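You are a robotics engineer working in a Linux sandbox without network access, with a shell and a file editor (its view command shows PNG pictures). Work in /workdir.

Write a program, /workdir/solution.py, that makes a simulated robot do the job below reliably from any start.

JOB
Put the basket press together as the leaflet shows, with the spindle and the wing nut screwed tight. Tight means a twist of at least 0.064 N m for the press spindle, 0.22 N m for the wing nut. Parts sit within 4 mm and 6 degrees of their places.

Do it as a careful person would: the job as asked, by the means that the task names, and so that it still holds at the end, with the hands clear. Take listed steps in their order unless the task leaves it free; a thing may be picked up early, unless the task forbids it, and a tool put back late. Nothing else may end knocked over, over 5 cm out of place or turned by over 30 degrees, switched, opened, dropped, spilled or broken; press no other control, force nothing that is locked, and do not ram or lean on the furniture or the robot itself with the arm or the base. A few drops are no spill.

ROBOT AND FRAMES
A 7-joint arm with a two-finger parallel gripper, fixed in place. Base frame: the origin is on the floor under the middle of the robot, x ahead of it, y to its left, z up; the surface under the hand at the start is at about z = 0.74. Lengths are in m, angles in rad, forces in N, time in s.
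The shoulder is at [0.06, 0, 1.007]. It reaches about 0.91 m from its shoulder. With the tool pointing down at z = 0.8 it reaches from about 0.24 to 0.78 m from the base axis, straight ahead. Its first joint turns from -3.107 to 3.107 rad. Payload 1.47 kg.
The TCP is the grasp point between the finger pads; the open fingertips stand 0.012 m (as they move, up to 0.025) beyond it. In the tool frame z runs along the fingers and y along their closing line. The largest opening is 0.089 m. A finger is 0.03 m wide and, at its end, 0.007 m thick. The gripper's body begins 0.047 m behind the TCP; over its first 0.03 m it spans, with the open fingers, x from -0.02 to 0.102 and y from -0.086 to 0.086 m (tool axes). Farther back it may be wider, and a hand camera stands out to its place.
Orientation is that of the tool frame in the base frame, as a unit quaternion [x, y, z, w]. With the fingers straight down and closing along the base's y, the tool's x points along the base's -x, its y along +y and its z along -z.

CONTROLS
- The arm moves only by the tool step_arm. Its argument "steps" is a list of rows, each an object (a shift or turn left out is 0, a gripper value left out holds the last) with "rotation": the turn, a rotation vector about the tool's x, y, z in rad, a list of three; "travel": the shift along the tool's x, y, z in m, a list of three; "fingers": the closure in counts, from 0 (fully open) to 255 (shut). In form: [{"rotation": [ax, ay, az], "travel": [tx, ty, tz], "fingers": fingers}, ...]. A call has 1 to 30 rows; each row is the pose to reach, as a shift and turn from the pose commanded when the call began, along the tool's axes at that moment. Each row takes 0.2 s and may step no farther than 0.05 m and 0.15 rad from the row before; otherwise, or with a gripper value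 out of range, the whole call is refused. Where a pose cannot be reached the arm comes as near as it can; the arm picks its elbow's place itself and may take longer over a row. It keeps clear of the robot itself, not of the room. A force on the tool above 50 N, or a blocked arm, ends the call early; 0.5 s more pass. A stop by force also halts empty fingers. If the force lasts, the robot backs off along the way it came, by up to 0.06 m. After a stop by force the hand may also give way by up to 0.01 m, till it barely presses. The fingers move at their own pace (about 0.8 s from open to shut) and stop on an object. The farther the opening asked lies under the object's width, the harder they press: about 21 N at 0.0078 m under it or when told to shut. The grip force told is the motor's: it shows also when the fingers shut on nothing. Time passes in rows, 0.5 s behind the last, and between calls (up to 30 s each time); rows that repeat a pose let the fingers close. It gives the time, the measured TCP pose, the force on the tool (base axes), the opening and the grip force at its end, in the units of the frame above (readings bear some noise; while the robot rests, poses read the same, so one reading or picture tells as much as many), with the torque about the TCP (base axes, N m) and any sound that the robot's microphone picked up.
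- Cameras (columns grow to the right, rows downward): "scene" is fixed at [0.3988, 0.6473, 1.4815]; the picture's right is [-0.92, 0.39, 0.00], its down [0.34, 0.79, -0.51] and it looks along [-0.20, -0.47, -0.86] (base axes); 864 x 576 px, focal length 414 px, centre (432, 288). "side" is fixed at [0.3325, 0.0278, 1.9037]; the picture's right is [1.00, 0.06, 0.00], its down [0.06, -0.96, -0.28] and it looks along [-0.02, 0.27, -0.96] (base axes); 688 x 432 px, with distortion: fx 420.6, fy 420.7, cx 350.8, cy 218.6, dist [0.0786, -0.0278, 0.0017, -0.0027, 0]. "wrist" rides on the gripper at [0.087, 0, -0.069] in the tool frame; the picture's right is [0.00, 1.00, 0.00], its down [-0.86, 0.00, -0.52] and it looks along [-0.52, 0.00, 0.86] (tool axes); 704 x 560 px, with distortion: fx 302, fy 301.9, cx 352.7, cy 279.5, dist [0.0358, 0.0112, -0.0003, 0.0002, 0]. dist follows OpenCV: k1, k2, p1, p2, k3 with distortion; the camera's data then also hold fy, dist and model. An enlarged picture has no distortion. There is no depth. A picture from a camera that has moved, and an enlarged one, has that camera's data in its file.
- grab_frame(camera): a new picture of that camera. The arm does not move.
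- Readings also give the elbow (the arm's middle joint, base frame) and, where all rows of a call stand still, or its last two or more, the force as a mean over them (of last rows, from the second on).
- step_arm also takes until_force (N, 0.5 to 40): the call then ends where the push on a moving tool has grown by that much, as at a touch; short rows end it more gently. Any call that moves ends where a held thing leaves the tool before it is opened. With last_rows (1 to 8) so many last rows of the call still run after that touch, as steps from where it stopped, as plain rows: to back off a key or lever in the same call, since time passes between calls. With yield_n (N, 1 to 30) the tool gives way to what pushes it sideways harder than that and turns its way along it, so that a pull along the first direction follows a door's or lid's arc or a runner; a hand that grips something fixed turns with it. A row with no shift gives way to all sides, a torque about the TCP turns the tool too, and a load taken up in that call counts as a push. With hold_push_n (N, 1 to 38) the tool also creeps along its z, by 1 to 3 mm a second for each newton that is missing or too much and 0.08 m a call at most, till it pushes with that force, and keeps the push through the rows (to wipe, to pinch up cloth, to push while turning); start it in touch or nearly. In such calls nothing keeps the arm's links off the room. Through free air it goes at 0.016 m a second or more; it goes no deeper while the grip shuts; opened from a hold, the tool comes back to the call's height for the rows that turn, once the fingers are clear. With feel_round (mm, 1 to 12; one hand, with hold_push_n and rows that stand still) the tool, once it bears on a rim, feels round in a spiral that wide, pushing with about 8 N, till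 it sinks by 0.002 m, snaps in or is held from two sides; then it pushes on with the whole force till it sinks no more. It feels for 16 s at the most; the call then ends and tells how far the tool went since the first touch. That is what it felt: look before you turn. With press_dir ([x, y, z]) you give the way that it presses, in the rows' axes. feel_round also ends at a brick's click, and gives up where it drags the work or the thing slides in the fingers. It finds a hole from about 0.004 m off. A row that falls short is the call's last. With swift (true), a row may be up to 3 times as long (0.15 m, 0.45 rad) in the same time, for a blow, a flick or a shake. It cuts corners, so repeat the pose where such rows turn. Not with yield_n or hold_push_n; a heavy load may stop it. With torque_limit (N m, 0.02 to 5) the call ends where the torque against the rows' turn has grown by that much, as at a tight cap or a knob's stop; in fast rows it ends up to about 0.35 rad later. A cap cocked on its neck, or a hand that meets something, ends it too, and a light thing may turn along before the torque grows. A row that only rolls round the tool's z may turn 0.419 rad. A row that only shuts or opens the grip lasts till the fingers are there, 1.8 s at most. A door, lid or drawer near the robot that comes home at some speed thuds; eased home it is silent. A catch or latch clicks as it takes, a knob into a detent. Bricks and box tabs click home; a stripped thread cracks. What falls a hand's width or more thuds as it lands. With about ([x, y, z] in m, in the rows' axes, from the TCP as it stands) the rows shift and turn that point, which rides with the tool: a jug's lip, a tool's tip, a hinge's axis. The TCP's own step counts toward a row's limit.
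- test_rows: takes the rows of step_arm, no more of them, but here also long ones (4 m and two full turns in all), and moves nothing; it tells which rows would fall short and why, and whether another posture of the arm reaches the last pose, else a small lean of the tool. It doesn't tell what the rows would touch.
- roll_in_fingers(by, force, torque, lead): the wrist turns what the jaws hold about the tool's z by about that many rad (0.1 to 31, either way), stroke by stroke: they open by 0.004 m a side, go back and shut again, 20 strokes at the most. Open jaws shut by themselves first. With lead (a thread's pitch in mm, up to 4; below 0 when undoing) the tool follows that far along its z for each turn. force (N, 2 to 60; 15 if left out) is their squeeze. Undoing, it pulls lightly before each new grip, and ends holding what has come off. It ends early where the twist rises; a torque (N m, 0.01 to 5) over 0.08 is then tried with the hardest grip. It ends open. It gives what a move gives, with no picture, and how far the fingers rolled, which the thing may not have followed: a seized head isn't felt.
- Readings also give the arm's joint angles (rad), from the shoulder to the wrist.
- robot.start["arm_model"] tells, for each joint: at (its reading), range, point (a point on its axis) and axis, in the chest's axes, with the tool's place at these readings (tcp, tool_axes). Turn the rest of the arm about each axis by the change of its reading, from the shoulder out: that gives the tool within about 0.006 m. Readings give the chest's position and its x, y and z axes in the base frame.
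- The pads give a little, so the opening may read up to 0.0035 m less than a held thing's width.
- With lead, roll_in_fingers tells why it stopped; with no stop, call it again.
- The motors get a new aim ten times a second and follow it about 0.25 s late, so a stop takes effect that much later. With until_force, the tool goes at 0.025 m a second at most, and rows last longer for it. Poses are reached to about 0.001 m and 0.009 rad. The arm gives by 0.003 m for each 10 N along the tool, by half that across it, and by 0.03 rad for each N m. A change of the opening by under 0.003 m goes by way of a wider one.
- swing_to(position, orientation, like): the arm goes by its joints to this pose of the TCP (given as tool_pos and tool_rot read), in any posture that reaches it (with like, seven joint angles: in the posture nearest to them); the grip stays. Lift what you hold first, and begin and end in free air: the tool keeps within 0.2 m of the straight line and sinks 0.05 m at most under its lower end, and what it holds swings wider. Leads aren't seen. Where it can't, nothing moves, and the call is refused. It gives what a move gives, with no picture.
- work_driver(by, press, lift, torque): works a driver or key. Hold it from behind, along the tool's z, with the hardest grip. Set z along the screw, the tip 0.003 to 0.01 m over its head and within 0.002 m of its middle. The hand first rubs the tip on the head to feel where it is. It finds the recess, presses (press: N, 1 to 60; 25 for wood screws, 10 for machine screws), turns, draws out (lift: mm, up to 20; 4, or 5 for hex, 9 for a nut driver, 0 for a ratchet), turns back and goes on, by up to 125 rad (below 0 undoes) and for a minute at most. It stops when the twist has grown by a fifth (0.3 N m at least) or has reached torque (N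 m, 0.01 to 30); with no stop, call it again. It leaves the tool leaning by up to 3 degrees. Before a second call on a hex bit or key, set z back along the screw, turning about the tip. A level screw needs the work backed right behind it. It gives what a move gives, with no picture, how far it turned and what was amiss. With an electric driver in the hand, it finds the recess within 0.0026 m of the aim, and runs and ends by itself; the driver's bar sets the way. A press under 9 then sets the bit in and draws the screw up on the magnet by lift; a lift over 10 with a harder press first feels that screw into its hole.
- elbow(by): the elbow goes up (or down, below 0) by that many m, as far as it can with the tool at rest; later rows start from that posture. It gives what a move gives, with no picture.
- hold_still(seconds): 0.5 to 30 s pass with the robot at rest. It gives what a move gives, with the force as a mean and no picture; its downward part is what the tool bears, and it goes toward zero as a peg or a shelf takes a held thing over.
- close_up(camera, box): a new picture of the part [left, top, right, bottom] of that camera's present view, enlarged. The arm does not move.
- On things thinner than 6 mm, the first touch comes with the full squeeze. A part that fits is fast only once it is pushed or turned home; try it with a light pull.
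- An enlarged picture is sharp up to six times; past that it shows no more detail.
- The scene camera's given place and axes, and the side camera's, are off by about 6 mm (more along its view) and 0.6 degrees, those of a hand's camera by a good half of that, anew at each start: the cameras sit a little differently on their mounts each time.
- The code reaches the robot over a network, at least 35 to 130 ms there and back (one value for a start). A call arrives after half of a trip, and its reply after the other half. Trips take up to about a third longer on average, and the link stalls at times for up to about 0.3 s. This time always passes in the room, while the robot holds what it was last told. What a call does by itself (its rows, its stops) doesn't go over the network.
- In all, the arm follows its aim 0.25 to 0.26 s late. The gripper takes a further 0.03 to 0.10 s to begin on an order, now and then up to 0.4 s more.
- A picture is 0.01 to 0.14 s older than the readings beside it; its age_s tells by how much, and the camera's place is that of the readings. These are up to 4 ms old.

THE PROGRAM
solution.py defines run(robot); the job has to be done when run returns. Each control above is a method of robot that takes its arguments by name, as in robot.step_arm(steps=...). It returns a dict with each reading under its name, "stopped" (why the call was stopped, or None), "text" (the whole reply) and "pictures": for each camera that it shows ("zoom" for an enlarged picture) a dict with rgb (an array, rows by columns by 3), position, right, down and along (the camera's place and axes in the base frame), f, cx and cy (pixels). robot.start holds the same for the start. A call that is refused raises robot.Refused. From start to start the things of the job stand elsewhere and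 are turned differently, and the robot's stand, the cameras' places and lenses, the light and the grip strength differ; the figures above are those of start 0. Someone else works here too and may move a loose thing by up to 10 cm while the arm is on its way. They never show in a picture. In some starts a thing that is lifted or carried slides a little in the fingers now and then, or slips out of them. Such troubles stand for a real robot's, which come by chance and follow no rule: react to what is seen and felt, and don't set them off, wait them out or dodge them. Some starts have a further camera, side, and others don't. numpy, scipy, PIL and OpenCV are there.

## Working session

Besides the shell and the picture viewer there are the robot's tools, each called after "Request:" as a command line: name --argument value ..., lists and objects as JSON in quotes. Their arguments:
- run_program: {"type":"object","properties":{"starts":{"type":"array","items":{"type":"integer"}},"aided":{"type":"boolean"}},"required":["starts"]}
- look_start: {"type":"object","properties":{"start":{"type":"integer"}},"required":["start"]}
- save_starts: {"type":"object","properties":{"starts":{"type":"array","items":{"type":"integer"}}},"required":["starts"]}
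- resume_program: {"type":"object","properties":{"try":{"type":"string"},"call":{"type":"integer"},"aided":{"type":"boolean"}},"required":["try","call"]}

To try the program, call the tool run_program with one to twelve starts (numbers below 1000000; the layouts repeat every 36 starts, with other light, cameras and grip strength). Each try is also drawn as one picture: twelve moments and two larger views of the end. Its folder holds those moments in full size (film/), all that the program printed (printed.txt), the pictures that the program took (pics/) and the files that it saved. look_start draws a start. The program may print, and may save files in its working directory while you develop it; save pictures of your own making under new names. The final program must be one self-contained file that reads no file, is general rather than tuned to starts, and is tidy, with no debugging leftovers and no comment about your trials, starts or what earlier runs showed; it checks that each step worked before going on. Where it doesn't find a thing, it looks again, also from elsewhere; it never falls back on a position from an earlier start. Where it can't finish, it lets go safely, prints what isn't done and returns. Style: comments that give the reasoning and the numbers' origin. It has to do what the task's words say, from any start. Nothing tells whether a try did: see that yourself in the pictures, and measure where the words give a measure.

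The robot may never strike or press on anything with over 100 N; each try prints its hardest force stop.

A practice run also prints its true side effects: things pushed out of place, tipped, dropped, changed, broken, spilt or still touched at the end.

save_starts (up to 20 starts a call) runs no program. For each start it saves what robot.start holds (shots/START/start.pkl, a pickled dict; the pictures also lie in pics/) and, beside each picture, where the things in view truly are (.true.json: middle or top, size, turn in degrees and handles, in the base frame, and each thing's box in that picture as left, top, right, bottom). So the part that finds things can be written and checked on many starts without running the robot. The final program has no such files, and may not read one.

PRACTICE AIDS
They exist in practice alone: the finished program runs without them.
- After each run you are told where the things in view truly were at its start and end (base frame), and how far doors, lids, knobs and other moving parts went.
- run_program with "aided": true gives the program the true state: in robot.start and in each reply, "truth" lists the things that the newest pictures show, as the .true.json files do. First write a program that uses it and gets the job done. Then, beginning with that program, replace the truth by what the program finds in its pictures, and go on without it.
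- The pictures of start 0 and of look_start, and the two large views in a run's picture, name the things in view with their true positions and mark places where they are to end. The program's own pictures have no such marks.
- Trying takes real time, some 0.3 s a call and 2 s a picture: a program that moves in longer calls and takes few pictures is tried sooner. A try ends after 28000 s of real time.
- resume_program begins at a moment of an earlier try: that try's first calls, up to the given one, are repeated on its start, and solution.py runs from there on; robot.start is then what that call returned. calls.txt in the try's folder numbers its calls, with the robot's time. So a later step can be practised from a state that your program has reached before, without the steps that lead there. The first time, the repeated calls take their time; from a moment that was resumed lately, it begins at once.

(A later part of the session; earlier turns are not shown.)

```bash
cd /workdir; cat dev/src/50_arm.py dev/src/60_plan.py
```

```text
# ---------------------------------------------------------------------------
# Moving
# ---------------------------------------------------------------------------

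LEAST_SLACK = 0.008     # a fully stretched arm is clumsy
MOST_ROLL = 2.3         # of the hand against the arm: the last joint's 3.1 rad, less what the elbow's swing takes
MOST_LEAN = 1.1


class Mishap(Exception):
    """A step went wrong; it may be tried again."""


def eased(T, pivot):
    """T, or if the arm can't reach that, T leaning outward about pivot (tool frame) till it can."""
    frame = upright(apply(T, pivot), polar(T[:3, 3])[1])
    for _ in range(100):
        if slack(T) >= LEAST_SLACK:
            break
        T = nudged(T, np.r_[0, 0, 0, 0, -0.008, 0], frame)
    return T


def straight(A, B):
    """Poses close together on the straight way from A to B."""
    step = np.r_[(inverse(A) @ B)[:3, 3], rotvec(inverse(A) @ B)]
    count = int(max(length(step[:3]) / 0.001, length(step[3:]) / 0.01)) + 1
    return [nudged(A, step * k / count, A) for k in range(1, count + 1)]


def swung(corners, pitch):
    """Poses about pitch apart on the way through these corners that the arm's joints like best."""
    path = [corners[0]]
    for a, b in zip(*(map(to_joint_like, some) for some in (corners, corners[1:]))):
        count = int(max(length((b - a)[:3] * [1, max(a[0], b[0]), 1]), 0.25 * length((b - a)[3:])) / pitch) + 1
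        path += [from_joint_like(c) for c in np.linspace(a, b, count + 1)[1:]]
    return path


class Arm:
    def __init__(self, robot):
        self.robot = robot
        self.error = np.zeros(6)       # how the camera sits on its mount
        self.bias = np.zeros(3)        # of the pose readings against the camera's place, by which all is measured
        self.pivot = np.zeros(3)       # the foot of what is held, in the tool frame
        self.read(robot.start)

    def read(self, reply):
        self.reply, self.width = reply, reply['gripper_width']
        self.told = pose(reply['tool_pos'], Rotation.from_quat(reply['tool_rot']).as_matrix())
        return reply.get('stopped')

    @property
    def pose(self):
        return shifted(self.told, self.bias)

    def step(self, rows, **how):
        """Rows as poses in the tool frame. Tells why the call was stopped, if it was."""
        steps = [dict(travel=row[:3, 3].tolist(), rotation=rotvec(row).tolist()) for row in rows]
        return self.read(self.robot.step_arm(steps=steps, **how))

    def follow(self, path, pace=0.045, **how):
        """Go along a path of close poses, in rows as long as pace and the robot allow."""
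        rows = [self.pose]
        for T, after in zip(path, path[1:]):
            way = inverse(rows[-1]) @ after
            if length(way[:3, 3]) > pace or length(rotvec(way)) > 0.135:
                rows.append(T)
        rows = rows[1:] + path[-1:]
        for first in range(0, len(rows), 30):
            if self.step([inverse(self.pose) @ T for T in rows[first:first + 30]], **how):
                return self.reply['stopped']
        return None

    def line(self, *corners, pace=0.02, **how):
        path = [T for A, B in zip((self.pose, *corners), corners) for T in straight(A, B)]
        return self.follow([eased(T, self.pivot) for T in path], pace, **how)

    def lift(self, by, **how):
        return self.line(shifted(self.pose, by * UP), **how)

    def settle(self, T):
        """A move ends 1 to 3 mm off; go after what is left."""
        for _ in range(3):
            left = inverse(self.pose) @ eased(T, self.pivot)
            if length(apply(left, self.pivot) - self.pivot) < 0.0005 and length(rotvec(left)) < 0.006:
                break
            self.line(T)

    def roll(self, angle, lead=0.0, pace=0.41, **how):
        """Turn about the tool's own z, which may go 0.419 rad a row, and advance by lead for each turn."""
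        angles = np.linspace(0, angle, int(abs(angle) / pace) + 2)[1:]
        return self.step([upright(lead * one / (2 * PI) * UP, one) for one in angles], **how)

    def press(self, force, **how):
        """Push straight down with this force for a second."""
        return self.step([np.eye(4)] * 5, hold_push_n=force, press_dir=(-self.pose[2, :3]).tolist(), **how)

    def fingers(self, width):
        counts = int(round(255 * (1 - np.clip(width / OPEN, 0, 1))))
        self.read(self.robot.step_arm(steps=[dict(fingers=counts)]))

    def raise_elbow(self):
        """The arm lets its elbow drift aside, which uses up the wrist's roll and brings the forearm low."""
        if forearm_line(self.pose)[-1, 2] - self.reply['elbow'][2] > 0.025:
            self.read(self.robot.elbow(by=0.3))

    def look(self, points=None):
        """A picture of the wrist camera, enlarged round these points, or whole."""
        low, high = np.zeros(2), np.array(PICTURE, float)
        if points is not None:
            local = apply(inverse(self.pose @ MOUNT), points)
            pixels = np.clip(local[:, :2] / np.maximum(local[:, 2:], 0.02) * FOCUS + high / 2, low, high)
            size = high * np.clip(((np.ptp(pixels, axis=0) + 60) / high).max(), 0.4, 1)
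            low = np.clip((pixels.min(0) + pixels.max(0) - size) / 2, 0, high - size)
            high = low + size
        reply = self.robot.close_up(camera='wrist', box=[int(edge) for edge in (*low, *high)])
        view = View(reply['pictures']['zoom'], self.width, self.error)
        self.bias = view.tool[:3, 3] - self.told[:3, 3]
        return view


# ---------------------------------------------------------------------------
# Choosing grips and ways
# ---------------------------------------------------------------------------

# seat: the tool in the part's frame; width: of the part there; opening: of the jaws beforehand;
# skew: by so much the part will turn as the jaws close; cost: how much worse it is than the part's best grips.
Grip = collections.namedtuple('Grip', 'seat width opening skew cost', defaults=[0.0, 0.0])
# seat: the part in the frame of base (None: the table); entry: from so far above its seat something guides it;
# short: it may be let go so far above its seat, and slides down the rest.
Goal = collections.namedtuple('Goal', 'base seat entry short', defaults=[0.0])

ALL_ROUND = np.arange(24) * PI / 12
TILTS = np.radians([0, 4, 8, 14, 20, 28, 36, 44, 52, 60])


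def grips_at(xy, yaws, width, floor, tilts=(*TILTS, *-TILTS[1:6]), play=0.009, cost=0.0):
    """Grips with the pads on the part at xy, and the fingers' lowest corner at floor above its underside.

    The pads are set by a point 11 mm behind the fingertips, so that a leaning hand too has the part
    well within them. play is the room on each side before they close.
    """
    grips = []
    for yaw, tilt in itertools.product(yaws, tilts):
        T = hand_pose((*xy, floor + 0.011 * np.cos(tilt) + 0.015 * abs(np.sin(tilt))), yaw, tilt)
        grips.append(Grip(T @ pose((0.011 - fingertip(width)) * UP), width, width + 2 * play, cost=cost))
    return grips


def wall_grips(radius, width, floor):
    """Grips across a round wall; its curve adds to the width that flat pads meet."""
    return [grip for angle in ALL_ROUND for grip in grips_at(
        radius * level(angle)[:2], [angle - PI / 2, angle + PI / 2], width + 0.015 ** 2 / (2 * radius), floor)]


# Each part is taken as low as the fingers may go, both where it stands and where it belongs.
GRIPS = {
    DISC: grips_at((0, 0), ALL_ROUND, 0.028, 0.005),
    # Low down, the fingers' links pass a neighbour only if they are set off from it; between two they must stay above.
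    STAVE: [grip for x, floor, cost in ((0.004, 0.048, 0), (-0.004, 0.048, 0), (0, 0.069, 0.4))
            for grip in grips_at((x, 0), [0, PI], 0.012, floor, cost=cost)],
    HOOP: [grip for ear in (-1, 1) for grip in grips_at((ear * 0.0865, 0), [0, PI], 0.014, 0.002)],
    FOLLOWER: grips_at((0, 0), ALL_ROUND, 0.042, 0.054),
    SPINDLE: grips_at((0, 0), ALL_ROUND, 0.016, 0.14),
    BLOCK: grips_at((0, 0), ALL_ROUND, 0.052, 0.003),
    WASHER: grips_at((0, 0), ALL_ROUND, 0.038, 0.002),
    NUT: grips_at((0, 0), [0, PI], 0.030, 0.005),
    PAN: [grip for grip in wall_grips(0.0979, 0.0066, FLOOR + 0.002) if grip.seat[0, 3] < 0.08],     # not at the spout
}
# Good enough to bring a far part nearer, though not to fit it.
FETCHING = {
    HOOP: wall_grips(0.0667, 0.003, 0.002),
    NUT: [grip._replace(opening=OPEN, skew=skew, cost=0.1 * abs(skew))
          for grip in GRIPS[NUT] for skew in (-0.9, -0.6, -0.3, 0.3, 0.6, 0.9)],
}


def pose_of(goal):
    return goal.seat if goal.base is None else goal.base.pose @ goal.seat


def strain(T, rise):
    """How ill it suits the arm to work at T and up to rise above it; infinite if it can't."""
    lean, roll = PI - lean_of(T), abs(roll_of(T))
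    spare = min(slack(T), slack(shifted(T, rise * UP)))
    if spare < LEAST_SLACK or roll > MOST_ROLL or lean > MOST_LEAN or polar(wrist_of(T))[0] < 0.12:
        return np.inf
    return lean + 0.03 * roll ** 2 + 0.1 * ramp(-spare, -0.025, -LEAST_SLACK)


def clearances(bench, kit, hand, T):
    """How far the hand at T and the forearm keep from the kit, and from other things."""
    hand, forearm = hand.at(T), forearm_line(T)
    return (min(kit.gap(hand), kit.distance(forearm).min() - 0.06, forearm[:, 2].min() - TABLE - 0.055),
            min(bench.room_at(hand.skin).min(), bench.room_at(forearm).min() - 0.06))


def crowding(bench, kit, T, width):
    """How tight it is for the hand to come down to T; infinite if it would touch the kit or the table.

    Other things are known only roughly, so they make a pose dear but never rule it out.
    """
    if HAND.at(T).skin[:, 2].min() < TABLE + 0.008:
        return np.inf
    hand = HAND + finger_solids(round(width, 3))
    gap, room = np.min([clearances(bench, kit, hand, shifted(T, rise * UP)) for rise in (0, 0.015, 0.04, 0.08)], 0)
    return np.inf if gap < 0.001 else 0.6 * ramp(-gap, -0.012, 0) ** 2 + 3 * ramp(-room, -0.03, 0.03) ** 2


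def choose(bench, thing, grips, goals, held=False):
    """The grip and the goal that suit the arm best, or None if none will do."""
    kit = bench.solids(thing)
    depth = {bench.rack: RACK_TOP - RACK_FLOOR, bench.stand: STAND_TOP - STAND_FLOOR}.get(thing.base, 0)
    known = {}

    def once(function, T, *more):
        key = (function, np.round(T, 4).tobytes(), *more)
        if key not in known:
            known[key] = function(T, *more)
        return known[key]

    def tight(T, width):
        return crowding(bench, kit, T, width)

    options, places = [], [shifted(pose_of(goal), goal.short * UP) for goal in goals]
    for grip in grips:
        take = thing.pose @ spin(grip.skew) @ grip.seat
        first = 0 if held else strain(take, depth) + grip.cost
        if first < np.inf:
            options += [(first + once(strain, place @ grip.seat, goal.entry - goal.short), grip, take, goal, place)
                        for goal, place in zip(goals, places)]
    best, least = None, np.inf
    for cost, grip, take, goal, place in sorted(options, key=lambda option: option[0]):
        if cost >= least:
            break
        cost += 0 if held else once(tight, take, grip.opening)
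        if cost < least:
            cost += once(tight, place @ grip.seat, grip.width + LET_GO)
        if cost < least:
            best, least = (grip, goal), cost
    return best


LET_GO = 0.007      # by so much the jaws open to let go: more than the pads' give, less than the staves' spacing


def way_to(bench, kit, hand, pivot, start, end):
    """Corners of a way up, across and down: the lowest on which all keeps well clear, if need be nearer the robot."""
    best, most = None, -np.inf
    lowest = max(start[2, 3], end[2, 3])
    # No way can keep farther from other things than its ends do.
    allowed = np.array([0, max(0, 0.035 - min(clearances(bench, kit, hand, T)[1] for T in (start, end)))])
    for top, inward in itertools.product(lowest + np.arange(0, max(0.01, 1.2 - lowest), 0.025), (0, 0.06, 0.13)):
        a, b = (to_joint_like(shifted(T, (top - T[2, 3]) * UP)) for T in (start, end))
        corners = [a + share * (b - a) for share in (0, 0.15, 0.85, 1)]
        for corner in corners[1:3]:
            corner[0] = min(corner[0], max(0.4, corner[0] - inward))
        corners = [from_joint_like(corner) for corner in corners]
        clear = np.inf
        for T in swung(corners, 0.025):
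            clear = min(clear, *(allowed + clearances(bench, kit, hand, eased(T, pivot))))
            if clear < most + 0.003:
                break
        else:
            best, most = corners, clear
        if most > 0.018:
            break
    return [start, *best, end]


def free_spots(bench, thing):
    """Goals on bare table in easy reach, as far from all else as may be."""
    cells = np.stack(np.meshgrid(MAP_X[::5], MAP_Y[::5], [TABLE], indexing='ij'), -1)[:, :, 0]
    reach = length(cells[..., :2] - SHOULDER[:2])
    usable = (reach > 0.36) & (reach < 0.62) & (bench.table > thing.shape.radius + 0.025)
    cells = cells[usable]
    room = np.minimum(bench.solids(thing).distance(cells + 0.01 * UP), bench.room_at(cells)) - thing.shape.radius
    score = np.minimum(room, 0.12) - 0.05 * length(cells - thing.pose[:3, 3])
    spots = []
    while len(spots) < 4 and (room > 0.015).any():
        spots.append(cells[np.where(room > 0.015, score, -np.inf).argmax()])
        room[length(cells - spots[-1]) < 0.06] = 0
    return [Goal(None, upright(spot, yaw), 0.0) for spot in spots for yaw in ALL_ROUND[::2]]
```

```bash
cd /workdir; cat dev/src/70_job.py
```

```text
# ---------------------------------------------------------------------------
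# The job
# ---------------------------------------------------------------------------

HUB_TOP = FLOOR + DISC.height + FOLLOWER.height
SPINDLE_TOP = SPINDLE_HOME + SPINDLE_LENGTH
# Half as much again as the task asks for, since the twist is read with a noise of 0.02 N m.
SPINDLE_TWIST, NUT_TWIST = 0.1, 0.32
SAG = 0.015        # room under a carried part, should it slide in the fingers


class GiveUp(Exception):
    """The job can't be finished."""


class Job:
    def __init__(self, robot):
        self.arm, self.bench = Arm(robot), Bench()
        self.held = self.grip = None
        self.done = 0

    # ----- getting about -----

    def travel(self, T):
        """Through free air to T."""
        arm, hand = self.arm, HAND + finger_solids(round(self.arm.width, 3))
        if self.held:
            hand += self.held.shape.solids.at(self.held.seat) + self.held.shape.solids.at(
                inverse(arm.pose) @ shifted(self.held.pose, -SAG * UP))
        corners = [arm.pose, T]
        if self.bench.room is not None:
            corners = way_to(self.bench, self.bench.solids(self.held), hand, arm.pivot, arm.pose, T)
        log('way', round(max(T[2, 3] for T in corners), 3)) if self.held else None  #dev
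        self.expect(arm.follow([eased(one, arm.pivot) for one in swung(corners, 0.004)]))

    def expect(self, stopped):
        if stopped:
            raise Mishap(stopped)

    def view_from(self, point, roll, tilt, distance):
        """A picture with this point in its middle."""
        bench, T = self.bench, hand_pose(point, polar(point)[1] + roll, tilt)
        for farther in np.arange(0, 0.2, 0.02):
            T = shifted(T, point - apply(T @ MOUNT, (distance + farther) * UP))
            if bench.room is None or min(clearances(bench, bench.solids(), HAND + finger_solids(OPEN), T)) > 0.02:
                break
        self.travel(T)
        return self.arm.look(apply(pose(point), 0.1 * DRUM * [1.3, 1.3, 0.3]))

    def overview(self, distance, heading, z=1.24):
        """A picture straight down from high above everything."""
        self.travel(hand_pose(cartesian(distance, heading, z - 0.1), heading, 0.52))
        return self.arm.look()

    # ----- finding things -----

    def survey(self):
        arm, bench = self.arm, self.bench
        # The wrist may begin turned far round: unwind it high above the table.
        self.expect(arm.lift(max(0.01, 1.15 - arm.pose[2, 3])))
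        self.expect(arm.roll(-arm.reply['joint angles'][6]))
        arm.raise_elbow()

        views, first = [], polar(arm.pose[:3, 3])[1]
        for heading in (first, 0.4, -0.4, 1.2, -1.2):
            views.append(self.overview(0.42, heading, 1.27))
            bench.tint = np.median(views[-1].image[:300, :, 1:], (0, 1))
            if bench.spot(bench.pan, views[-1:]):
                break
        else:
            raise GiveUp('the pan is nowhere to be seen')
        centre, heading = bench.pan.pose[:3, 3] + FLOOR * UP, polar(bench.pan.pose[:3, 3])[1]
        views += [self.overview(0.5, heading + 0.7), self.overview(0.56, heading), self.overview(0.58, heading - 0.55)]
        views += [self.view_from(centre, roll, 0.0, 0.46) for roll in (-1.6, 1.6)]
        self.calibrate(views)

        for distance, aside in [(0.4, -0.9), (0.4, 1.0), (0.68, 0.45), (0.68, -0.35), (0.3, 0.0), (None, None)]:
            missing = [thing for thing in bench.things if thing.base is None and not thing.known
                       and not bench.spot(thing, views)]
            if not missing:
                break
            if distance is None:
                raise GiveUp('not found: ' + ', '.join(thing.name for thing in missing))
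            views.append(self.overview(distance, heading + aside))
        bench.map_room(views)
        # Now that it is known where the hand may go, views from as near as the work will be.
        self.calibrate(views + [self.view_from(centre, roll, 0.3, 0.31) for roll in (2.2, 0.0)])

    def calibrate(self, views):
        self.bench.take_tint(views)
        error = self.bench.calibrate(views)
        if error is None:
            raise GiveUp("the pictures of the pan don't agree")
        self.arm.error = error

    def track(self, thing, view):
        """Bring the pose of a thing on the table up to date. Tells whether the view shows it."""
        T, support = self.bench.fit(thing, thing.pose, [view], 0.005)
        log('track', thing.name, support, 1000 * (T - thing.pose)[:2, 3], wrap(yaw_of(T) - yaw_of(thing.pose)))  #dev
        if support > SURE:
            thing.put(T)
        return support > SURE

    def find(self, thing):
        """Look for a thing that isn't where it was: from above that place, then from farther round."""
        distance, heading = polar(thing.pose[:3, 3])
        views = []
        for nearer, aside in [(0, 0), (0.1, 0.3), (0.1, -0.3), (0.25, 0.7), (0.25, -0.7)]:
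            views.append(self.overview(np.clip(distance - nearer, 0.35, 0.66), heading + aside))
            if self.bench.spot(thing, views[-2:]):
                return
        raise GiveUp(f'the {thing.name} is nowhere to be seen')

    def in_hand(self, view):
        """Bring the seat of the held part up to date. Tells whether the view shows it."""
        thing = self.held
        T, support = self.bench.fit_held(thing, view)
        d = inverse(view.tool) @ T @ inverse(thing.seat)  #dev
        log('in hand', thing.name, support, 1000 * d[:3, 3], np.degrees(rotvec(d)), 1000 * self.arm.width)  #dev
        if support > SURE:
            thing.put(inverse(view.tool) @ T, self.arm)
            self.arm.pivot = thing.seat[:3, 3]
        return support > SURE

    # ----- taking and placing -----

    def plan(self, thing, goals):
        """A grip and one of these goals; or, where no grip serves both ends, a place on the way to change it."""
        bench, grips = self.bench, GRIPS[thing.shape]
        choice = choose(bench, thing, grips, goals) or choose(
            bench, thing, grips + FETCHING.get(thing.shape, []), self.stopovers(thing))
        if not choice:
            raise GiveUp(f"the {thing.name} stands where the hand can't take it")
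        return choice

    def stopovers(self, thing):
        bench = self.bench
        if thing.shape is SPINDLE:
            return [Goal(bench.stand, upright(STAND_FLOOR * UP, yaw), STAND_TOP - STAND_FLOOR) for yaw in ALL_ROUND]
        if thing.shape is not STAVE:
            return free_spots(bench, thing)
        holes = [upright((*hole, RACK_FLOOR), yaw) for hole in RACK_HOLES for yaw in (0, PI)]
        return [Goal(bench.rack, hole, RACK_TOP - RACK_FLOOR) for hole in holes
                if all(apart(hole, other.seat) > 0.01 for other in bench.within(bench.rack))
                and polar(apply(bench.rack.pose, hole[:3, 3]))[0] < 0.67]

    def passing(self, thing, grip):
        """From how far above this grip the fingers pass the part's top."""
        tips = finger_solids(round(grip.opening, 3)).at(spin(grip.skew) @ grip.seat).at(thing.pose).skin[:, 2].min()
        return thing.shape.solids.at(thing.pose).skin[:, 2].max() + 0.006 - tips

    def take(self, thing, goals):
        """Grip a thing where it stands, so that it can be brought to one of these goals."""
        arm, whole = self.arm, thing.base or thing
        for _ in range(4):
            grip, goal = self.plan(thing, goals)
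            planned = thing.pose
            T = planned @ spin(grip.skew) @ grip.seat
            log('take', thing.name, planned[:3, 3], 'pick', to_joint_like(T), 'place', to_joint_like(pose_of(goal) @ grip.seat), goal.base and goal.base.name)  #dev
            arm.fingers(grip.opening)
            self.travel(shifted(T, max(0.07, self.passing(thing, grip) + 0.03) * UP))
            if not self.track(whole, arm.look()):
                self.find(whole)
            elif apart(planned, thing.pose) < 0.008:
                self.grasp(thing, grip)
                return goal
        raise Mishap(f"the {thing.name} isn't where it seemed")

    def grasp(self, thing, grip):
        arm, T = self.arm, thing.pose @ spin(grip.skew) @ grip.seat
        self.expect(arm.line(shifted(T, self.passing(thing, grip) * UP), T, until_force=6))
        arm.settle(T)
        arm.fingers(grip.width - 0.012)        # 8 mm under the width gives the full squeeze
        log('gripped', 1000 * arm.width, 1000 * (arm.pose - T)[:3, 3], arm.reply['wrist_force'])  #dev
        if not -0.0035 < arm.width - grip.width < 0.002:
            arm.fingers(grip.opening)
            raise Mishap(f'the fingers missed the {thing.name}')
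        self.grip = grip

    def pick(self, thing, goals):
        self.take(thing, goals)
        arm = self.arm
        depth = 0.012 + (0 if thing.base is None else self.top_of(thing.base, thing) - thing.pose[2, 3])
        if thing.shape is STAVE and thing.base is self.bench.rack:
            depth = 0.012 + RACK_TOP - RACK_FLOOR
        seat = inverse(arm.pose) @ thing.pose @ spin(self.grip.skew)
        seat[1, 3] = inverse(self.grip.seat)[1, 3]          # the jaws have centred it
        thing.put(seat, arm)
        self.held, arm.pivot = thing, seat[:3, 3]
        self.expect(arm.lift(depth, pace=0.008))

    def top_of(self, base, but=None):
        things = [base, *self.bench.within(base)]
        return max(thing.pose[2, 3] + thing.shape.height for thing in things if thing is not but)

    def hold_at(self, goal, rise):
        """The tool's pose that has the held part so far above its goal."""
        return shifted(pose_of(goal), rise * UP) @ inverse(self.held.seat)

    def goal_for(self, goals):
        """The best of these goals for the part as it sits in the fingers, or else a place to change the grip."""
        grips = [self.grip._replace(seat=inverse(self.held.seat), skew=0.0)]
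        choice = (choose(self.bench, self.held, grips, goals, held=True)
                  or choose(self.bench, self.held, grips, self.stopovers(self.held), held=True))
        if not choice:
            raise GiveUp(f"the {self.held.name} sits in the fingers so that it can't be set down")
        return choice[1]

    def aim(self, goals):
        """Bring the held part over one of these goals, and see both in one picture."""
        arm = self.arm
        for _ in range(5):
            goal = self.goal_for(goals)
            base, planned = goal.base, self.hold_at(goal, 0)
            top = TABLE + 0.02 if base is None else self.top_of(base)
            self.travel(self.hold_at(goal, top + 0.02 + SAG - pose_of(goal)[2, 3]))
            view = arm.look(np.vstack([thing.shape.solids.at(thing.pose).skin for thing in (self.held, base) if thing]))
            if not self.in_hand(view):
                raise Mishap(f"the {self.held.name} doesn't sit in the fingers as it was taken")
            if base and not self.track(base, view):
                self.find(base)
            off = inverse(planned) @ self.hold_at(goal, 0)
            if length(off[:3, 3]) < 0.006 and length(rotvec(off)) < 0.05:
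                return goal
        raise Mishap(f"the {self.held.name} and its place don't keep still")

    def above(self, goal):
        """How far the held part is above the height at which it may be let go."""
        return self.held.pose[2, 3] - pose_of(goal)[2, 3] - goal.short

    def lower(self, goal, feel):
        """Set the held part into its seat; with feel, it is moved about on the rim till it sinks in."""
        arm = self.arm
        mouth = self.hold_at(goal, goal.entry + 0.004)
        self.expect(arm.line(mouth, until_force=6))
        arm.settle(mouth)
        mark('mouth', self, goal)  #dev
        stopped = arm.line(self.hold_at(goal, goal.short - 0.002), pace=0.004, until_force=5)
        log('lowered', bool(stopped), 1000 * self.above(goal), 1000 * (self.held.pose - pose_of(goal))[:2, 3], arm.reply['wrist_force'])  #dev
        for _ in range(8):
            # It binds, as the hand is stiff and a little off. Let the hand give way sideways, or open the way by feel.
            left = self.above(goal)
            if left < 0.003 or goal.short and left < 0.02:
                return
            arm.press(8, **(dict(feel_round=4) if feel else dict(yield_n=2)))
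            log('pushed', arm.reply['stopped'], 1000 * self.above(goal), 1000 * (self.held.pose - pose_of(goal))[:2, 3], arm.reply['wrist_force'])  #dev
            if left - self.above(goal) < 0.002:
                break
        # It may be down all the same, having slid in the fingers.
        if not self.in_hand(arm.look()) or self.above(goal) > 0.003:
            raise Mishap(f"the {self.held.name} doesn't go down")

    def let_go(self, goal):
        arm, thing = self.arm, self.held
        arm.fingers(self.grip.width + LET_GO)
        thing.put(goal.seat, goal.base)
        self.held, arm.pivot = None, np.zeros(3)

    def withdraw(self, thing, by=0.03):
        """Up, till the fingertips are so far above this thing."""
        tips = finger_solids(round(self.arm.width, 3)).at(self.arm.pose).skin[:, 2].min()
        self.expect(self.arm.lift(max(0.005, self.top_of(thing) + by - tips), pace=0.012))

    def measure(self, thing, turns=0.0):
        """Where a picture shows a part that was set down, and its support."""
        base = thing.base
        view = self.arm.look(np.vstack([one.shape.solids.at(one.pose).skin for one in (thing, base) if one]))
        self.track(base or thing, view)
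        others = self.bench.solids(thing)
        T = search(thing.shape, thing.pose, [view], others, [0, 0, 0.008, 0, 0, turns])
        T, support = refine(thing.shape, T, [view], others, [0.001, 0.001, 0.003, 0.03, 0.03, 0.03])
        log('measure', thing.name, support, 1000 * (T - thing.pose)[:3, 3], np.degrees(rotvec(T @ inverse(thing.pose))))  #dev
        return T, support

    def seated(self, thing):
        """Whether a picture shows the part in its seat: within 3 mm and 4 degrees, less than the task allows."""
        T, support = self.measure(thing)
        return support > 0.6 * SURE and length((T - thing.pose)[:3, 3]) < 0.003 and lean_of(T) < 0.07

    def recover(self, thing):
        """After a mishap, get the hand clear and find out how things stand."""
        arm = self.arm
        mark('mishap', self)  #dev
        self.arm.robot.grab_frame(camera='scene')  #dev
        arm.look()  #dev
        if self.held and arm.width < max(0, self.grip.width - 0.012) + 0.0015:
            thing.put(upright((*thing.pose[:2, 3], TABLE), yaw_of(thing.pose)))
            self.held, arm.pivot = None, np.zeros(3)
            arm.fingers(OPEN)
            arm.lift(0.03)
            self.find(thing)
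        else:
            arm.lift(0.03, pace=0.008)

    def fit(self, thing, goals):
        """Put a part in one of these goals."""
        tries = 0
        for _ in range(10):
            try:
                mark('fit ' + thing.name, self)  #dev
                if not self.held:
                    self.pick(thing, goals)
                    tries = 0
                tries += 1
                goal = self.aim(goals if tries <= 3 else [])
                self.lower(goal, feel=tries == 3)
                self.let_go(goal)
                self.withdraw(thing)
                if not self.seated(thing):
                    log('NOT SEATED')  #dev
                self.arm.raise_elbow()
                if goal.base is self.bench.pan:
                    return
            except Mishap as mishap:
                print(f'{thing.name}: {mishap}'[:110])
                log('MISHAP', thing.name, mishap, 1000 * self.arm.width, self.arm.pose[:3, 3], self.arm.reply['wrist_force'])  #dev
                self.recover(thing)
        raise GiveUp(f"the {thing.name} doesn't go to its place")

    # ----- the leaflet's steps -----

    def draw_pan_near(self):
        """The parts go in from straight above, which the arm can do up to 0.635 m from its first axis."""
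        arm, bench, pan = self.arm, self.bench, self.bench.pan
        distance, heading = polar(pan.pose[:3, 3])
        if distance < 0.635:
            return
        others = bench.solids(pan)
        ends = [shifted(pan.pose, (0.625 - distance) / np.cos(aside) * level(heading + aside))
                for aside in (0, 0.2, -0.2, 0.4, -0.4)]
        end = max(ends, key=lambda T: others.gap(PAN.solids.at(T), 0.015))
        self.take(pan, [Goal(None, end, 0.0)])
        seat = inverse(arm.pose) @ pan.pose
        stopped = arm.line(end @ inverse(seat), pace=0.004)
        log('dragged', stopped, arm.reply['wrist_force'], 1000 * (arm.pose @ seat - end)[:3, 3])  #dev
        pan.put(upright((*(arm.pose @ seat)[:2, 3], TABLE), yaw_of(pan.pose)))
        arm.fingers(self.grip.opening)
        self.withdraw(pan, 0.1)
        if not self.track(pan, arm.look()):
            self.find(pan)

    def stack(self, thing, z, top, short=0.0):
        """Put a round part on the press's axis, with its underside at z; from top on down it is guided."""
        self.fit(thing, [Goal(self.bench.pan, upright(z * UP, yaw), top - z, short) for yaw in ALL_ROUND])

    def fit_disc(self):
        self.stack(self.bench.disc, FLOOR, SOCKET_TOP)

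    def fit_staves(self):
        bench = self.bench
        while any(stave.base is not bench.pan for stave in bench.staves):
            # From the far side round to the near one, so that only the last has to go in between two.
            sockets = [socket_pose(k) for k in range(12)
                       if all(apart(socket_pose(k), stave.seat) > 0.01 for stave in bench.within(bench.pan))]
            socket = max(sockets, key=lambda seat: polar(apply(bench.pan.pose, seat[:3, 3]))[0])
            stave = min(bench.within(bench.rack), key=lambda stave: polar(stave.pose[:3, 3])[0])
            self.fit(stave, [Goal(bench.pan, socket @ spin(yaw), SOCKET_TOP - FLOOR) for yaw in (0, PI)])

    def fit_hoop(self):
        """It rests on the staves' shoulders, with its ears square to the spout."""
        seats = [upright((FLOOR + STAVE_SHOULDER) * UP, yaw) for yaw in (PI / 2, -PI / 2)]
        self.fit(self.bench.hoop, [Goal(self.bench.pan, seat, STAVE_TOP - STAVE_SHOULDER) for seat in seats])

    def fit_follower(self):
        self.stack(self.bench.follower, FLOOR + DISC.height, FLOOR + STAVE_TOP)

    def fit_spindle(self):
        self.stack(self.bench.spindle, SPINDLE_LOOSE, HUB_TOP)

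    def screw_spindle(self):
        arm, pan, spindle = self.arm, self.bench.pan, self.bench.spindle
        for _ in range(4):
            self.take(spindle, [Goal(pan, spindle.seat, 0.0)])
            start = arm.pose[2, 3]
            arm.read(arm.robot.roll_in_fingers(by=31, force=15, torque=SPINDLE_TWIST, lead=1000 * PITCH))
            text = arm.reply['text']
            log('rolled', 1000 * (arm.pose[2, 3] - start), text.split('chest axes')[-1][50:], arm.reply['stopped'])  #dev
            spindle.put(pose(max(SPINDLE_HOME, spindle.seat[2, 3] + arm.pose[2, 3] - start) * UP), pan)
            self.withdraw(spindle)
            T, support = self.measure(spindle)
            if 'torque asked' in text:
                spindle.put(pose(SPINDLE_HOME * UP), pan)
                return
        raise GiveUp("the spindle doesn't come tight")

    def fit_blocks(self):
        # The spindle's top would meet the palm, so the lower block slides down its last 16 mm by itself.
        first, second = sorted(self.bench.blocks, key=lambda block: polar(block.pose[:3, 3])[0])
        self.stack(first, HUB_TOP, SPINDLE_TOP, 0.016)
        self.stack(second, HUB_TOP + BLOCK.height, SPINDLE_TOP)

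    def fit_washer(self):
        self.stack(self.bench.washer, HUB_TOP + 2 * BLOCK.height, SPINDLE_TOP)

    def fit_nut(self):
        self.stack(self.bench.nut, NUT_LOOSE, SPINDLE_TOP)

    def screw_nut(self):
        """By half turns, from a quarter turn to one side of the arm to as much to the other."""
        arm, pan, nut = self.arm, self.bench.pan, self.bench.nut
        grips = grips_at((0, 0), [0, PI], 0.030, 0.005, [0.0], play=0.01)
        snug = False
        for _ in range(30):
            grip = min(grips, key=lambda grip: abs(wrap(roll_of(nut.pose @ grip.seat) - 0.6)))
            T = shifted(nut.pose @ grip.seat, (self.passing(nut, grip) + 0.004) * UP)
            if apart(T, arm.pose) > 0.005 or lean_of(arm.pose) < PI - 0.05:
                arm.fingers(grip.opening)
                self.travel(T)
            self.expect(arm.roll(roll_of(arm.pose) - roll_of(T)))
            T, support = self.measure(nut, 0.3)
            if support > SURE:
                nut.put(upright((T[2, 3] - TABLE) * UP, yaw_of(T) - yaw_of(pan.pose)), pan)
            self.grasp(nut, grip)
            start, room = roll_of(arm.pose), roll_of(arm.pose) + PI / 2
            if snug:
                stopped = arm.roll(min(room, 0.85), PITCH, pace=0.03, torque_limit=NUT_TWIST)
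            else:
                stopped = arm.roll(room, PITCH, pace=0.14, torque_limit=0.5 * NUT_TWIST)
            turned = start - roll_of(arm.pose)
            log('stroke', snug, turned, bool(stopped), 1000 * nut.seat[2, 3], arm.reply['wrist_force'], arm.reply['moment'], 1000 * arm.width)  #dev
            nut.put(shifted(nut.seat @ spin(-turned), -PITCH * turned / (2 * PI) * UP), pan)
            arm.fingers(grip.opening)
            self.withdraw(nut, 0.01)
            if snug and stopped:
                return
            snug = snug or bool(stopped)
        raise GiveUp("the wing nut doesn't come tight")

    def inspect(self):
        self.withdraw(self.bench.nut, 0.06)
        for thing in self.bench.things[2:11]:  #dev
            if thing.base is self.bench.pan: self.measure(thing)  #dev

    def steps(self):
        return [('finding the parts', self.survey), ('the pan', self.draw_pan_near), ('the drain disc', self.fit_disc),
                ('the staves', self.fit_staves), ('the hoop', self.fit_hoop), ('the follower', self.fit_follower),
                ('the spindle', self.fit_spindle), ('tightening the spindle', self.screw_spindle),
                ('the blocks', self.fit_blocks), ('the washer', self.fit_washer), ('the wing nut', self.fit_nut),
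                ('tightening the wing nut', self.screw_nut), ('the last look', self.inspect)]


def run(robot):
    robot = Counted(robot)  #dev
    job = Job(robot)
    if resumed(job): return  #dev
    steps = job.steps()
    try:
        for _, step in steps[job.done:]:
            mark('step ' + _, job) if job.done else None  #dev
            step()
            job.done += 1
        print('The press is put together.')
    except (GiveUp, Mishap) as reason:
        print(f'Stopped: {reason}. Not done: ' + ', '.join(name for name, _ in steps[job.done:]))
```

```bash
cd /workdir; ls dev; cat dev/build.py dev/devtail.py dev/lib.py dev/t7.py dev/t9.py dev/pics.py dev/stats.py; ls runs | tail -30; nproc; free -g
```

```text
a.jpg
b.jpg
base0.py
build.py
c.jpg
cal23.pkl
d.jpg
d1.py
devtail.py
e.jpg
e1.py
e2.py
e3.py
e4.py
e5.py
fit0.py
h.py
io0.py
kin0.py
last.sh
leaf.png
lib.py
m_pan.py
m_rest.py
m_scene0.jpg
m_scene1.jpg
m_scene2.jpg
m_scene3.jpg
m_side0.jpg
m_side1.jpg
m_side2.jpg
m_side3.jpg
m_st.py
mont.py
pics.py
show.py
slides.py
src
stats.py
t1.py
t10.py
t2.py
t3.py
t4.py
t5.py
t6.py
t7.py
t8.py
t9.py
top23.jpg
top29.jpg
truth.py
x1.py
"""build.py final | dev [RUN CALL] [x=experiment.py]"""
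import sys,glob,base64,re
src=''.join(open(f).read() for f in sorted(glob.glob('/workdir/dev/src/*.py')))
a=[x for x in sys.argv[1:] if not x.startswith('x=')]; xs=[x[2:] for x in sys.argv if x.startswith('x=')]
if a[0]=='final': src=''.join(l for l in src.splitlines(True) if not l.rstrip().endswith('#dev'))
else:
    blob=base64.b64encode(open(f'/workdir/runs/{a[1]}/state_{a[2]}.z','rb').read()).decode() if len(a)>1 else ''
    src+=f'\nRESUME={blob!r}\nRESUME_CALL={a[2] if len(a)>1 else 0}\n'+open('/workdir/dev/devtail.py').read()+''.join(open('/workdir/dev/'+x).read() for x in xs)
compile(src,'solution.py','exec'); open('/workdir/solution.py','w').write(src); print(len(src.splitlines()),'lines')


import pickle, base64, zlib, time
np.set_printoptions(precision=3, suppress=True, linewidth=200)
CALLS = [RESUME_CALL]
import sys
LOG = sys.stdout if 'pics' in globals() else open('log.txt', 'w')
class Counted:
    def __init__(s, robot): s._r = robot; s.start = robot.start; s.Refused = robot.Refused; Counted.last = robot.start
    def __getattr__(s, name):
        def call(**kw):
            r = getattr(s._r, name)(**kw); CALLS[0] += 1
            if 'tool_pos' in r: Counted.last = r
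            if 'fell short' in r['text'] or 'falls short' in r['text'] or 'ound' in r['text'].split('\n')[-1] or (r.get('stopped') and not ('until_force' in kw or 'torque_limit' in kw)): log('!!', name, [l for l in r['text'].split('\n') if not l.startswith(('t:', 'tool_', 'wrist_f', 'moment', 'grip', 'joint', 'elbow', 'chest'))])
            return r
        return call
def log(*a):
    print(f'[{CALLS[0]} {Counted.last["t"]:.0f}]', *[f'{x:.2f}' if isinstance(x, (float, np.floating)) else np.round(x, 3 if np.abs(x).max() < 3.2 else 1) if isinstance(x, (np.ndarray,)) else x for x in a], flush=True, file=LOG)
def ref(job, t): return None if t is None else 'arm' if t is job.arm else job.bench.things.index(t)
def deref(job, i): return None if i is None else job.arm if i == 'arm' else job.bench.things[i]
def mark(name, job, goal=None):
    b = job.bench
    st = dict(things=[(t.seat, ref(job, t.base)) for t in b.things], tint=b.tint, table=b.table.astype('f2'), room=np.minimum(b.room, .12).astype('f2'), error=job.arm.error, bias=job.arm.bias,
              pivot=job.arm.pivot, held=ref(job, job.held), grip=job.grip and tuple(job.grip), goal=goal and (ref(job, goal.base), *goal[1:]), extra={k: getattr(job, k) for k in EXTRA if hasattr(job, k)})
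    open(f'state_{CALLS[0]}.z', 'wb').write(zlib.compress(pickle.dumps(st)))
    if name != 'mouth': log('==', name, 'q', np.array(Counted.last['joint angles']).round(1))
EXTRA = ['tight', 'done']
def load(job, blob):
    st = pickle.loads(zlib.decompress(blob)); b = job.bench
    for t, (seat, base) in zip(b.things, st['things']): t.put(seat, deref(job, base))
    b.tint, b.table, b.room = st['tint'], st['table'].astype(float), st['room'].astype(float)
    job.arm.error, job.arm.bias, job.arm.pivot = st['error'], st['bias'], st['pivot']
    job.held = deref(job, st['held']); job.grip = st['grip'] and Grip(*st['grip'])
    for k, v in st['extra'].items(): setattr(job, k, v)
    return st['goal'] and Goal(deref(job, st['goal'][0]), *st['goal'][1:])
def resumed(job):
    goal = load(job, base64.b64decode(RESUME)) if RESUME else None
    if 'experiment' in globals():
        experiment(job, goal); return True
import glob
for _f in sorted(glob.glob('/workdir/dev/src/*.py')): exec(compile(open(_f).read(),_f,'exec'))
from io0 import pics
from truth import truth
from show import tile
import pickle,time
np.set_printoptions(precision=4,suppress=True,linewidth=200)
def overlay(pic,view,items,scale=1.5,others=None,hand=False):
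    im=cv2.resize(pic['rgb'][:,:,::-1],None,fx=scale,fy=scale,interpolation=cv2.INTER_CUBIC)
    if hand:
        c,_=cv2.findContours(cv2.resize(view.mask(view.hand,0).astype('u1'),im.shape[1::-1]),cv2.RETR_LIST,cv2.CHAIN_APPROX_NONE); cv2.drawContours(im,c,-1,(255,255,0),1)
    for sh,T in items:
        e=seen_edges(sh,T,view,Solids() if others is None else others)
        if len(e):
            for u in (view.pixels(apply(T,e[:,:3]))+.5)*scale-.5: cv2.circle(im,tuple((u*16).round().astype(int)),18,(0,255,0),-1,16,4)
    return im
def pk(d,n): return pickle.load(open(f'/workdir/runs/{d}/{n}.pkl','rb'))
RESUME='';RESUME_CALL=0
exec(open('/workdir/dev/devtail.py').read())
class Fake:
    def __init__(s,T=None):
        T=hand_pose((.4,0,1.15),0) if T is None else T
        s.start=dict(tool_pos=T[:3,3],tool_rot=Rotation.from_matrix(T[:3,:3]).as_quat(),gripper_width=.089,t=0)
Counted.last={'t':0}
def state(run,call):
    job=Job(Fake()); goal=load(job,open(f'/workdir/runs/{run}/state_{call}.z','rb').read()); return job,goal
from lib import *
import sys
for s in map(int,sys.argv[1:]):
    tint,err,seats,room,table=pickle.load(open(f'/tmp/bench{s}.pkl','rb'))
    job=Job(Fake()); b=job.bench; b.room,b.table=room,table
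    for t,seat in zip(b.things,seats): t.seat=seat
    r,h=polar(b.pan.pose[:3,3]); print(s,'pan',round(r,3))
    if r>.635: b.pan.put(shifted(b.pan.pose,(.625-r)*level(h)))
    def fit(thing,goals):
        for _ in range(3):
            t=time.time()
            try: grip,goal=job.plan(thing,goals)
            except GiveUp as e: print('   GIVEUP',e,polar(thing.pose[:3,3])); thing.put(goals[0].seat,b.pan); return
            A=thing.pose@spin(grip.skew)@grip.seat; B=pose_of(goal)@grip.seat; kit=b.solids(thing); t1=time.time()-t
            hand=HAND+finger_solids(round(grip.width,3))+thing.shape.solids.at(inverse(grip.seat)); t=time.time()
            w=way_to(b,kit,hand,inverse(grip.seat)[:3,3],shifted(A,.04*UP),shifted(B,(goal.entry+.02)*UP))
            lean=np.degrees(np.arccos(min(1,-A[2,2])))
            if len(sys.argv)==2 or thing.shape is not STAVE or lean>1 or goal.base is not b.pan: print(f'   {thing.name[:8]:8} {grip.seat[:3,3].round(3)} r{polar(thing.pose[:3,3])[0]:.2f} lean {lean:.0f} skew {grip.skew} w{grip.width:.3f} roll {to_joint_like(A)[3]:.1f}>{to_joint_like(B)[3]:.1f} crowd {crowding(b,kit,A,grip.opening):.2f} {crowding(b,kit,B,grip.width+LET_GO):.2f} {"" if goal.base is b.pan else "FERRY"} top {w[1][2,3]:.2f} t {t1:.1f} {time.time()-t:.1f}')
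            thing.put(goal.seat,goal.base)
            if goal.base is b.pan: return
    job.fit=fit
    job.stack(b.disc,FLOOR,SOCKET_TOP); job.fit_staves()
    fit(b.hoop,[Goal(b.pan, upright((FLOOR + STAVE_SHOULDER) * UP, yaw), STAVE_TOP - STAVE_SHOULDER) for yaw in (PI / 2, -PI / 2)])
    job.stack(b.follower,.069,.155); job.stack(b.spindle,.0403,.143); b.spindle.seat=pose(.0293*UP)
    job.stack(b.blocks[0],.143,.2253,.014); job.stack(b.blocks[1],.165,.2253); job.stack(b.washer,.187,.2253)
    fit(b.nut,[Goal(b.pan,upright(.2103*UP,polar(b.pan.pose[:3,3])[1]-yaw_of(b.pan.pose)+y),.012) for y in (PI/2,-PI/2)])
from lib import *
import sys
def why(job,thing,grips,goals):
    b=job.bench; kit=b.solids(thing); rows=[]
    depth={b.rack:.022,b.stand:.036}.get(thing.base,0)
    for g in grips:
        A=thing.pose@spin(g.skew)@g.seat; s=strain(A,depth)
        if s<np.inf:
            hand=HAND+finger_solids(round(g.opening,3))
            gaps=[clearances(b,kit,hand,shifted(A,r*UP)) for r in (0,.04)]
            pl=[(strain(shifted(pose_of(k),k.short*UP)@g.seat,k.entry),k) for k in goals]; sp,k=min(pl,key=lambda x:x[0])
            rows.append((s,np.min(gaps,0),sp,crowding(b,kit,pose_of(k)@g.seat,g.width+LET_GO),to_joint_like(A)))
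    print(len(rows),'reachable')
    for r in sorted(rows,key=lambda r:-r[1][0])[:6]: print('  ',*[np.round(x,3) for x in r])
if __name__=='__main__':
    job,_=state('017_start32',51); b=job.bench; print(polar(b.pan.pose[:3,3]))
    sockets=[socket_pose(k) for k in range(12)]; socket = max(sockets, key=lambda seat: polar(apply(b.pan.pose, seat[:3, 3]))[0])
    stave = min(b.within(b.rack), key=lambda stave: polar(stave.pose[:3, 3])[0])
    why(job,stave,GRIPS[STAVE],[Goal(b.pan, socket @ spin(yaw), SOCKET_TOP - FLOOR) for yaw in (0, PI)])
    job,_=state('017_start10',259); b=job.bench; print(polar(b.hoop.pose[:3,3]),b.hoop.pose[:3,3],yaw_of(b.hoop.pose))
    gs=[Goal(b.pan, upright((FLOOR + STAVE_SHOULDER) * UP, yaw), .016) for yaw in (PI / 2, -PI / 2)]
    why(job,b.hoop,GRIPS[HOOP],gs); print(len(free_spots(b,b.hoop)), b.table.max())
import sys,glob,cv2
from show import tile
d=sys.argv[1]; cols=int(sys.argv[2]); sc=float(sys.argv[3]); fs=sorted(glob.glob(f'/workdir/runs/{d}/pics/*_zoom.png'),key=lambda f:int(f.split('/')[-1].split('_')[0]))
if len(sys.argv)>4: fs=[f for f in fs if any(int(a.split('-')[0])<=int(f.split('/')[-1].split('_')[0])<=int(a.split('-')[-1]) for a in sys.argv[4:])]
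ims=[]
for f in fs:
    im=cv2.imread(f); cv2.putText(im,f.split('/')[-1].split('_')[0],(5,30),0,1,(0,255,255),2); ims.append(im)
tile(ims,'/workdir/dev/a.jpg',cols,sc)
import sys,glob,re,numpy as np,collections
S=collections.defaultdict(list)
for d in sorted(sum((glob.glob(f'/workdir/runs/{r}_start*') for r in sys.argv[1:]),[])):
    last=False
    for l in open(d+'/log.txt'):
        if 'the last look' in l: last=True
        m=re.match(r'\[(\d+) (\d+)\] (in hand|measure|track) (.*?) (-?\d\.\d\d) \[(.*?)\] (?:\[(.*?)\])?',l)
        if m:
            p=np.array(m[6].split(),float); r=np.array((m[7] or '0').split(),float)
            S[('end ' if last else '')+m[3]+' '+m[4]].append((float(m[5]),np.hypot(*p[:2]),p[2] if len(p)>2 else 0,abs(r).max()))
for k,v in sorted(S.items()):
    v=np.array(v); print(f'{k:24}{len(v):4} sup',np.sort(v[:,0])[:4],np.median(v[:,0]).round(2),'xy',np.sort(v[:,1])[-2:].round(1),'z',v[:,2].min().round(1),v[:,2].max().round(1),'rot',v[:,3].max().round(1))
010_start23
012_start16
013_start0
013_start1
013_start10
013_start19
013_start20
013_start27
013_start28
013_start29
013_start31
013_start32
013_start35
013_start9
014_start23
015_start23
016_start0
016_start23
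016_start27
016_start32
017_start0
017_start1
017_start10
017_start19
017_start20
017_start24
017_start28
017_start29
017_start3
017_start32
2
               total        used        free      shared  buff/cache   available
Mem:               3           0           3           0           0           3
Swap:              0           0           0
```

```bash
cd /workdir; ls runs/017_start32 | head -30; ls runs/017_start32/film; cat runs/017_start0/log.txt | tail -75 | cut -c1-220
```

```text
calls.txt
film
film.png
log.txt
pics
printed.txt
solution.py
state_18.z
state_32.z
state_47.z
state_51.z
00_0s.png
01_5s.png
02_16s.png
03_22s.png
04_35s.png
05_44s.png
06_55s.png
07_63s.png
08_70s.png
09_75s.png
10_88s.png
11_90s.png
[419 775] gripped 30.00 [-0.559 -0.159  0.261] [0.3, -0.1, -0.5]
[420 778] stroke False 1.57 False 210.56 [0.3, 0.9, -0.4] [0.0, 0.0, 0.0] 30.00
[424 783] track pan 0.68 [ 0.096 -0.343] -0.00
[424 783] measure wing nut 0.88 [ 0.072 -0.007  0.05 ] [0.429 0.782 0.139]
[429 789] gripped 30.00 [0.49  0.034 0.469] [-0.4, -1.0, 0.5]
[430 794] stroke False 3.15 False 209.86 [-3.1, 1.0, 1.3] [-0.02, 0.04, 0.04] 30.00
[434 799] track pan 0.67 [-0.376  0.285] 0.00
[434 799] measure wing nut 0.88 [ 0.129 -0.055  0.705] [0.44  0.682 0.227]
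[439 806] gripped 30.10 [ 0.755 -0.767 -0.004] [0.8, 0.8, -0.4]
[440 811] stroke False 3.15 False 209.07 [-3.0, 1.2, -0.7] [0.0, 0.03, 0.03] 30.10
[444 815] track pan 0.67 [-0.214  0.105] 0.00
[444 815] measure wing nut 0.86 [ 0.178 -0.053  0.586] [0.511 0.727 0.761]
[449 822] gripped 29.70 [ 0.587 -0.134 -0.627] [-0.5, 0.0, -0.5]
[450 827] stroke False 3.17 False 208.15 [-2.1, 3.4, -0.2] [0.01, 0.09, 0.06] 29.70
[454 832] track pan 0.67 [ 0.34  -0.205] -0.00
[454 832] measure wing nut 0.88 [ 0.113 -0.031  0.485] [0.506 0.765 0.253]
[459 838] gripped 29.80 [ 0.419  0.074 -0.342] [-0.5, -0.8, -0.1]
[460 843] stroke False 3.13 False 207.12 [0.4, -0.8, -0.7] [0.01, -0.01, 0.02] 29.80
[464 848] track pan 0.68 [0.095 0.246] -0.00
[464 848] measure wing nut 0.85 [ 0.094 -0.06   0.385] [0.447 0.724 0.416]
[466 852] gripped 30.10 [ 0.64   0.033 -0.198] [1.3, -3.2, 0.0]
[467 857] stroke False 3.15 False 206.01 [0.3, -0.5, 0.8] [0.0, -0.01, -0.01] 30.10
[471 861] track pan 0.69 [ 0.011 -0.024] 0.00
[471 861] measure wing nut 0.86 [ 0.147 -0.08   0.631] [0.381 0.646 0.372]
[476 868] gripped 30.10 [ 0.287 -0.289 -0.077] [-0.8, -0.6, 0.2]
[477 873] stroke False 3.17 False 205.14 [-2.1, -3.4, -0.1] [0.03, -0.02, 0.06] 30.10
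[481 877] track pan 0.69 [-0.374 -0.078] -0.00
[481 877] measure wing nut 0.85 [ 0.092 -0.038  0.448] [0.542 0.697 0.475]
[486 884] gripped 29.80 [-0.303  0.108  0.396] [0.6, 0.9, -0.6]
[487 889] stroke False 3.14 False 204.08 [0.1, -1.4, 1.9] [-0.03, 0.05, 0.0] 29.80
[491 894] track pan 0.69 [0.312 0.169] -0.00
[491 894] measure wing nut 0.87 [ 0.059 -0.041  0.79 ] [0.484 0.707 0.232]
[494 898] gripped 30.10 [ 0.482 -0.052 -0.172] [0.7, 1.1, 0.7]
[495 904] stroke False 3.15 False 203.37 [1.3, 2.2, 0.9] [0.16, -0.09, 0.03] 30.10
[499 908] track pan 0.68 [-0.343  0.061] 0.00
[499 908] measure wing nut 0.88 [ 0.048 -0.035  0.499] [0.472 0.737 0.298]
[504 915] gripped 30.00 [-0.225  0.172 -0.091] [-0.3, -1.1, 0.6]
[505 920] stroke False 3.14 False 202.36 [-1.4, 0.8, 0.5] [0.02, 0.0, -0.02] 30.00
[509 924] track pan 0.70 [ 0.66  -0.785] -0.00
[509 924] measure wing nut 0.88 [0.034 0.027 0.449] [0.42  0.636 0.221]
[512 929] gripped 29.80 [-0.239  0.156  0.032] [0.5, 1.3, 0.1]
[513 934] stroke False 3.15 False 201.31 [-0.2, -0.1, 3.0] [-0.02, 0.03, 0.02] 29.80
[517 939] track pan 0.69 [-0.367  0.48 ] 0.00
[517 939] measure wing nut 0.88 [ 0.034 -0.009  0.3  ] [0.454 0.653 0.186]
[519 943] gripped 30.10 [-0.195  0.188  0.048] [0.1, 0.6, 0.1]
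[520 948] stroke False 3.14 False 200.11 [-0.6, -0.4, -0.3] [-0.01, 0.0, -0.01] 30.10
[524 953] track pan 0.68 [0.163 0.006] -0.00
[524 953] measure wing nut 0.89 [ 0.056 -0.059  0.554] [0.419 0.718 0.057]
[529 959] gripped 30.20 [-0.358  0.121 -0.446] [0.0, 0.7, -0.6]
[530 964] stroke False 2.19 True 199.17 [0.7, -0.6, -0.3] [-0.04, 0.02, -0.15] 28.80
[534 967] track pan 0.63 [-0.127  0.068] -0.00
[534 967] measure wing nut 0.79 [-0.399  0.065  0.226] [ 0.6 -0.8 14.6]
[539 973] gripped 30.10 [0.043 0.212 0.603] [-0.2, 1.3, 0.1]
[540 981] stroke True 0.83 False 198.35 [-0.2, -0.8, 3.5] [-0.01, -0.02, 0.28] 30.10
[544 985] track pan 0.59 [-0.195  0.146] 0.00
[544 985] measure wing nut 0.47 [-0.023  0.048  1.884] [ 0.2 -0.6 19.3]
[548 991] gripped 30.20 [ 0.152 -0.098 -0.067] [0.1, 1.0, 1.0]
[549 992] stroke True 0.05 True 197.95 [-0.3, -0.1, 0.4] [-0.01, -0.01, -0.2] 30.20
[551 994] == step the last look q [ 0.7  0.3  0.3  1.6 -0.1  1.3 -1.9]
[553 996] track pan 0.62 [-0.093 -0.153] -0.00
[553 996] measure follower 0.76 [-0.085 -0.873  0.352] [-0.04   0.157  0.005]
[554 996] track pan 0.60 [ 0.102 -0.066] -0.00
[554 996] measure hoop 0.85 [0.022 0.584 0.166] [-0.03   0.263 -0.018]
[555 996] track pan 0.61 [-0.082 -0.013] 0.00
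[555 996] measure drain disc 0.00 [0. 0. 0.] [0. 0. 0.]
[556 996] track pan 0.58 [-0.03   0.062] -0.00
[556 996] measure wing nut 0.29 [ 0.015 -0.045  1.177] [ 0.082 -0.159  0.627]
[557 996] track pan 0.61 [ 0.    -0.035] 0.00
[557 996] measure washer 0.50 [ 0.818 -0.035 -1.325] [-0.415  0.578 -0.017]
[558 996] track pan 0.61 [ 0.013 -0.012] -0.00
[558 996] measure block 0.46 [-0.123  0.089 -0.675] [-0.448 -0.034 -0.   ]
[559 996] track pan 0.61 [-0.014  0.001] 0.00
[559 996] measure block 0.64 [ 0.615  0.706 -1.42 ] [-0.456 -0.312 -0.008]
[560 996] track pan 0.61 [0.004 0.008] 0.00
[560 996] measure spindle 0.79 [ 0.017 -0.005 -1.24 ] [ 0.015  0.012 -0.   ]
```

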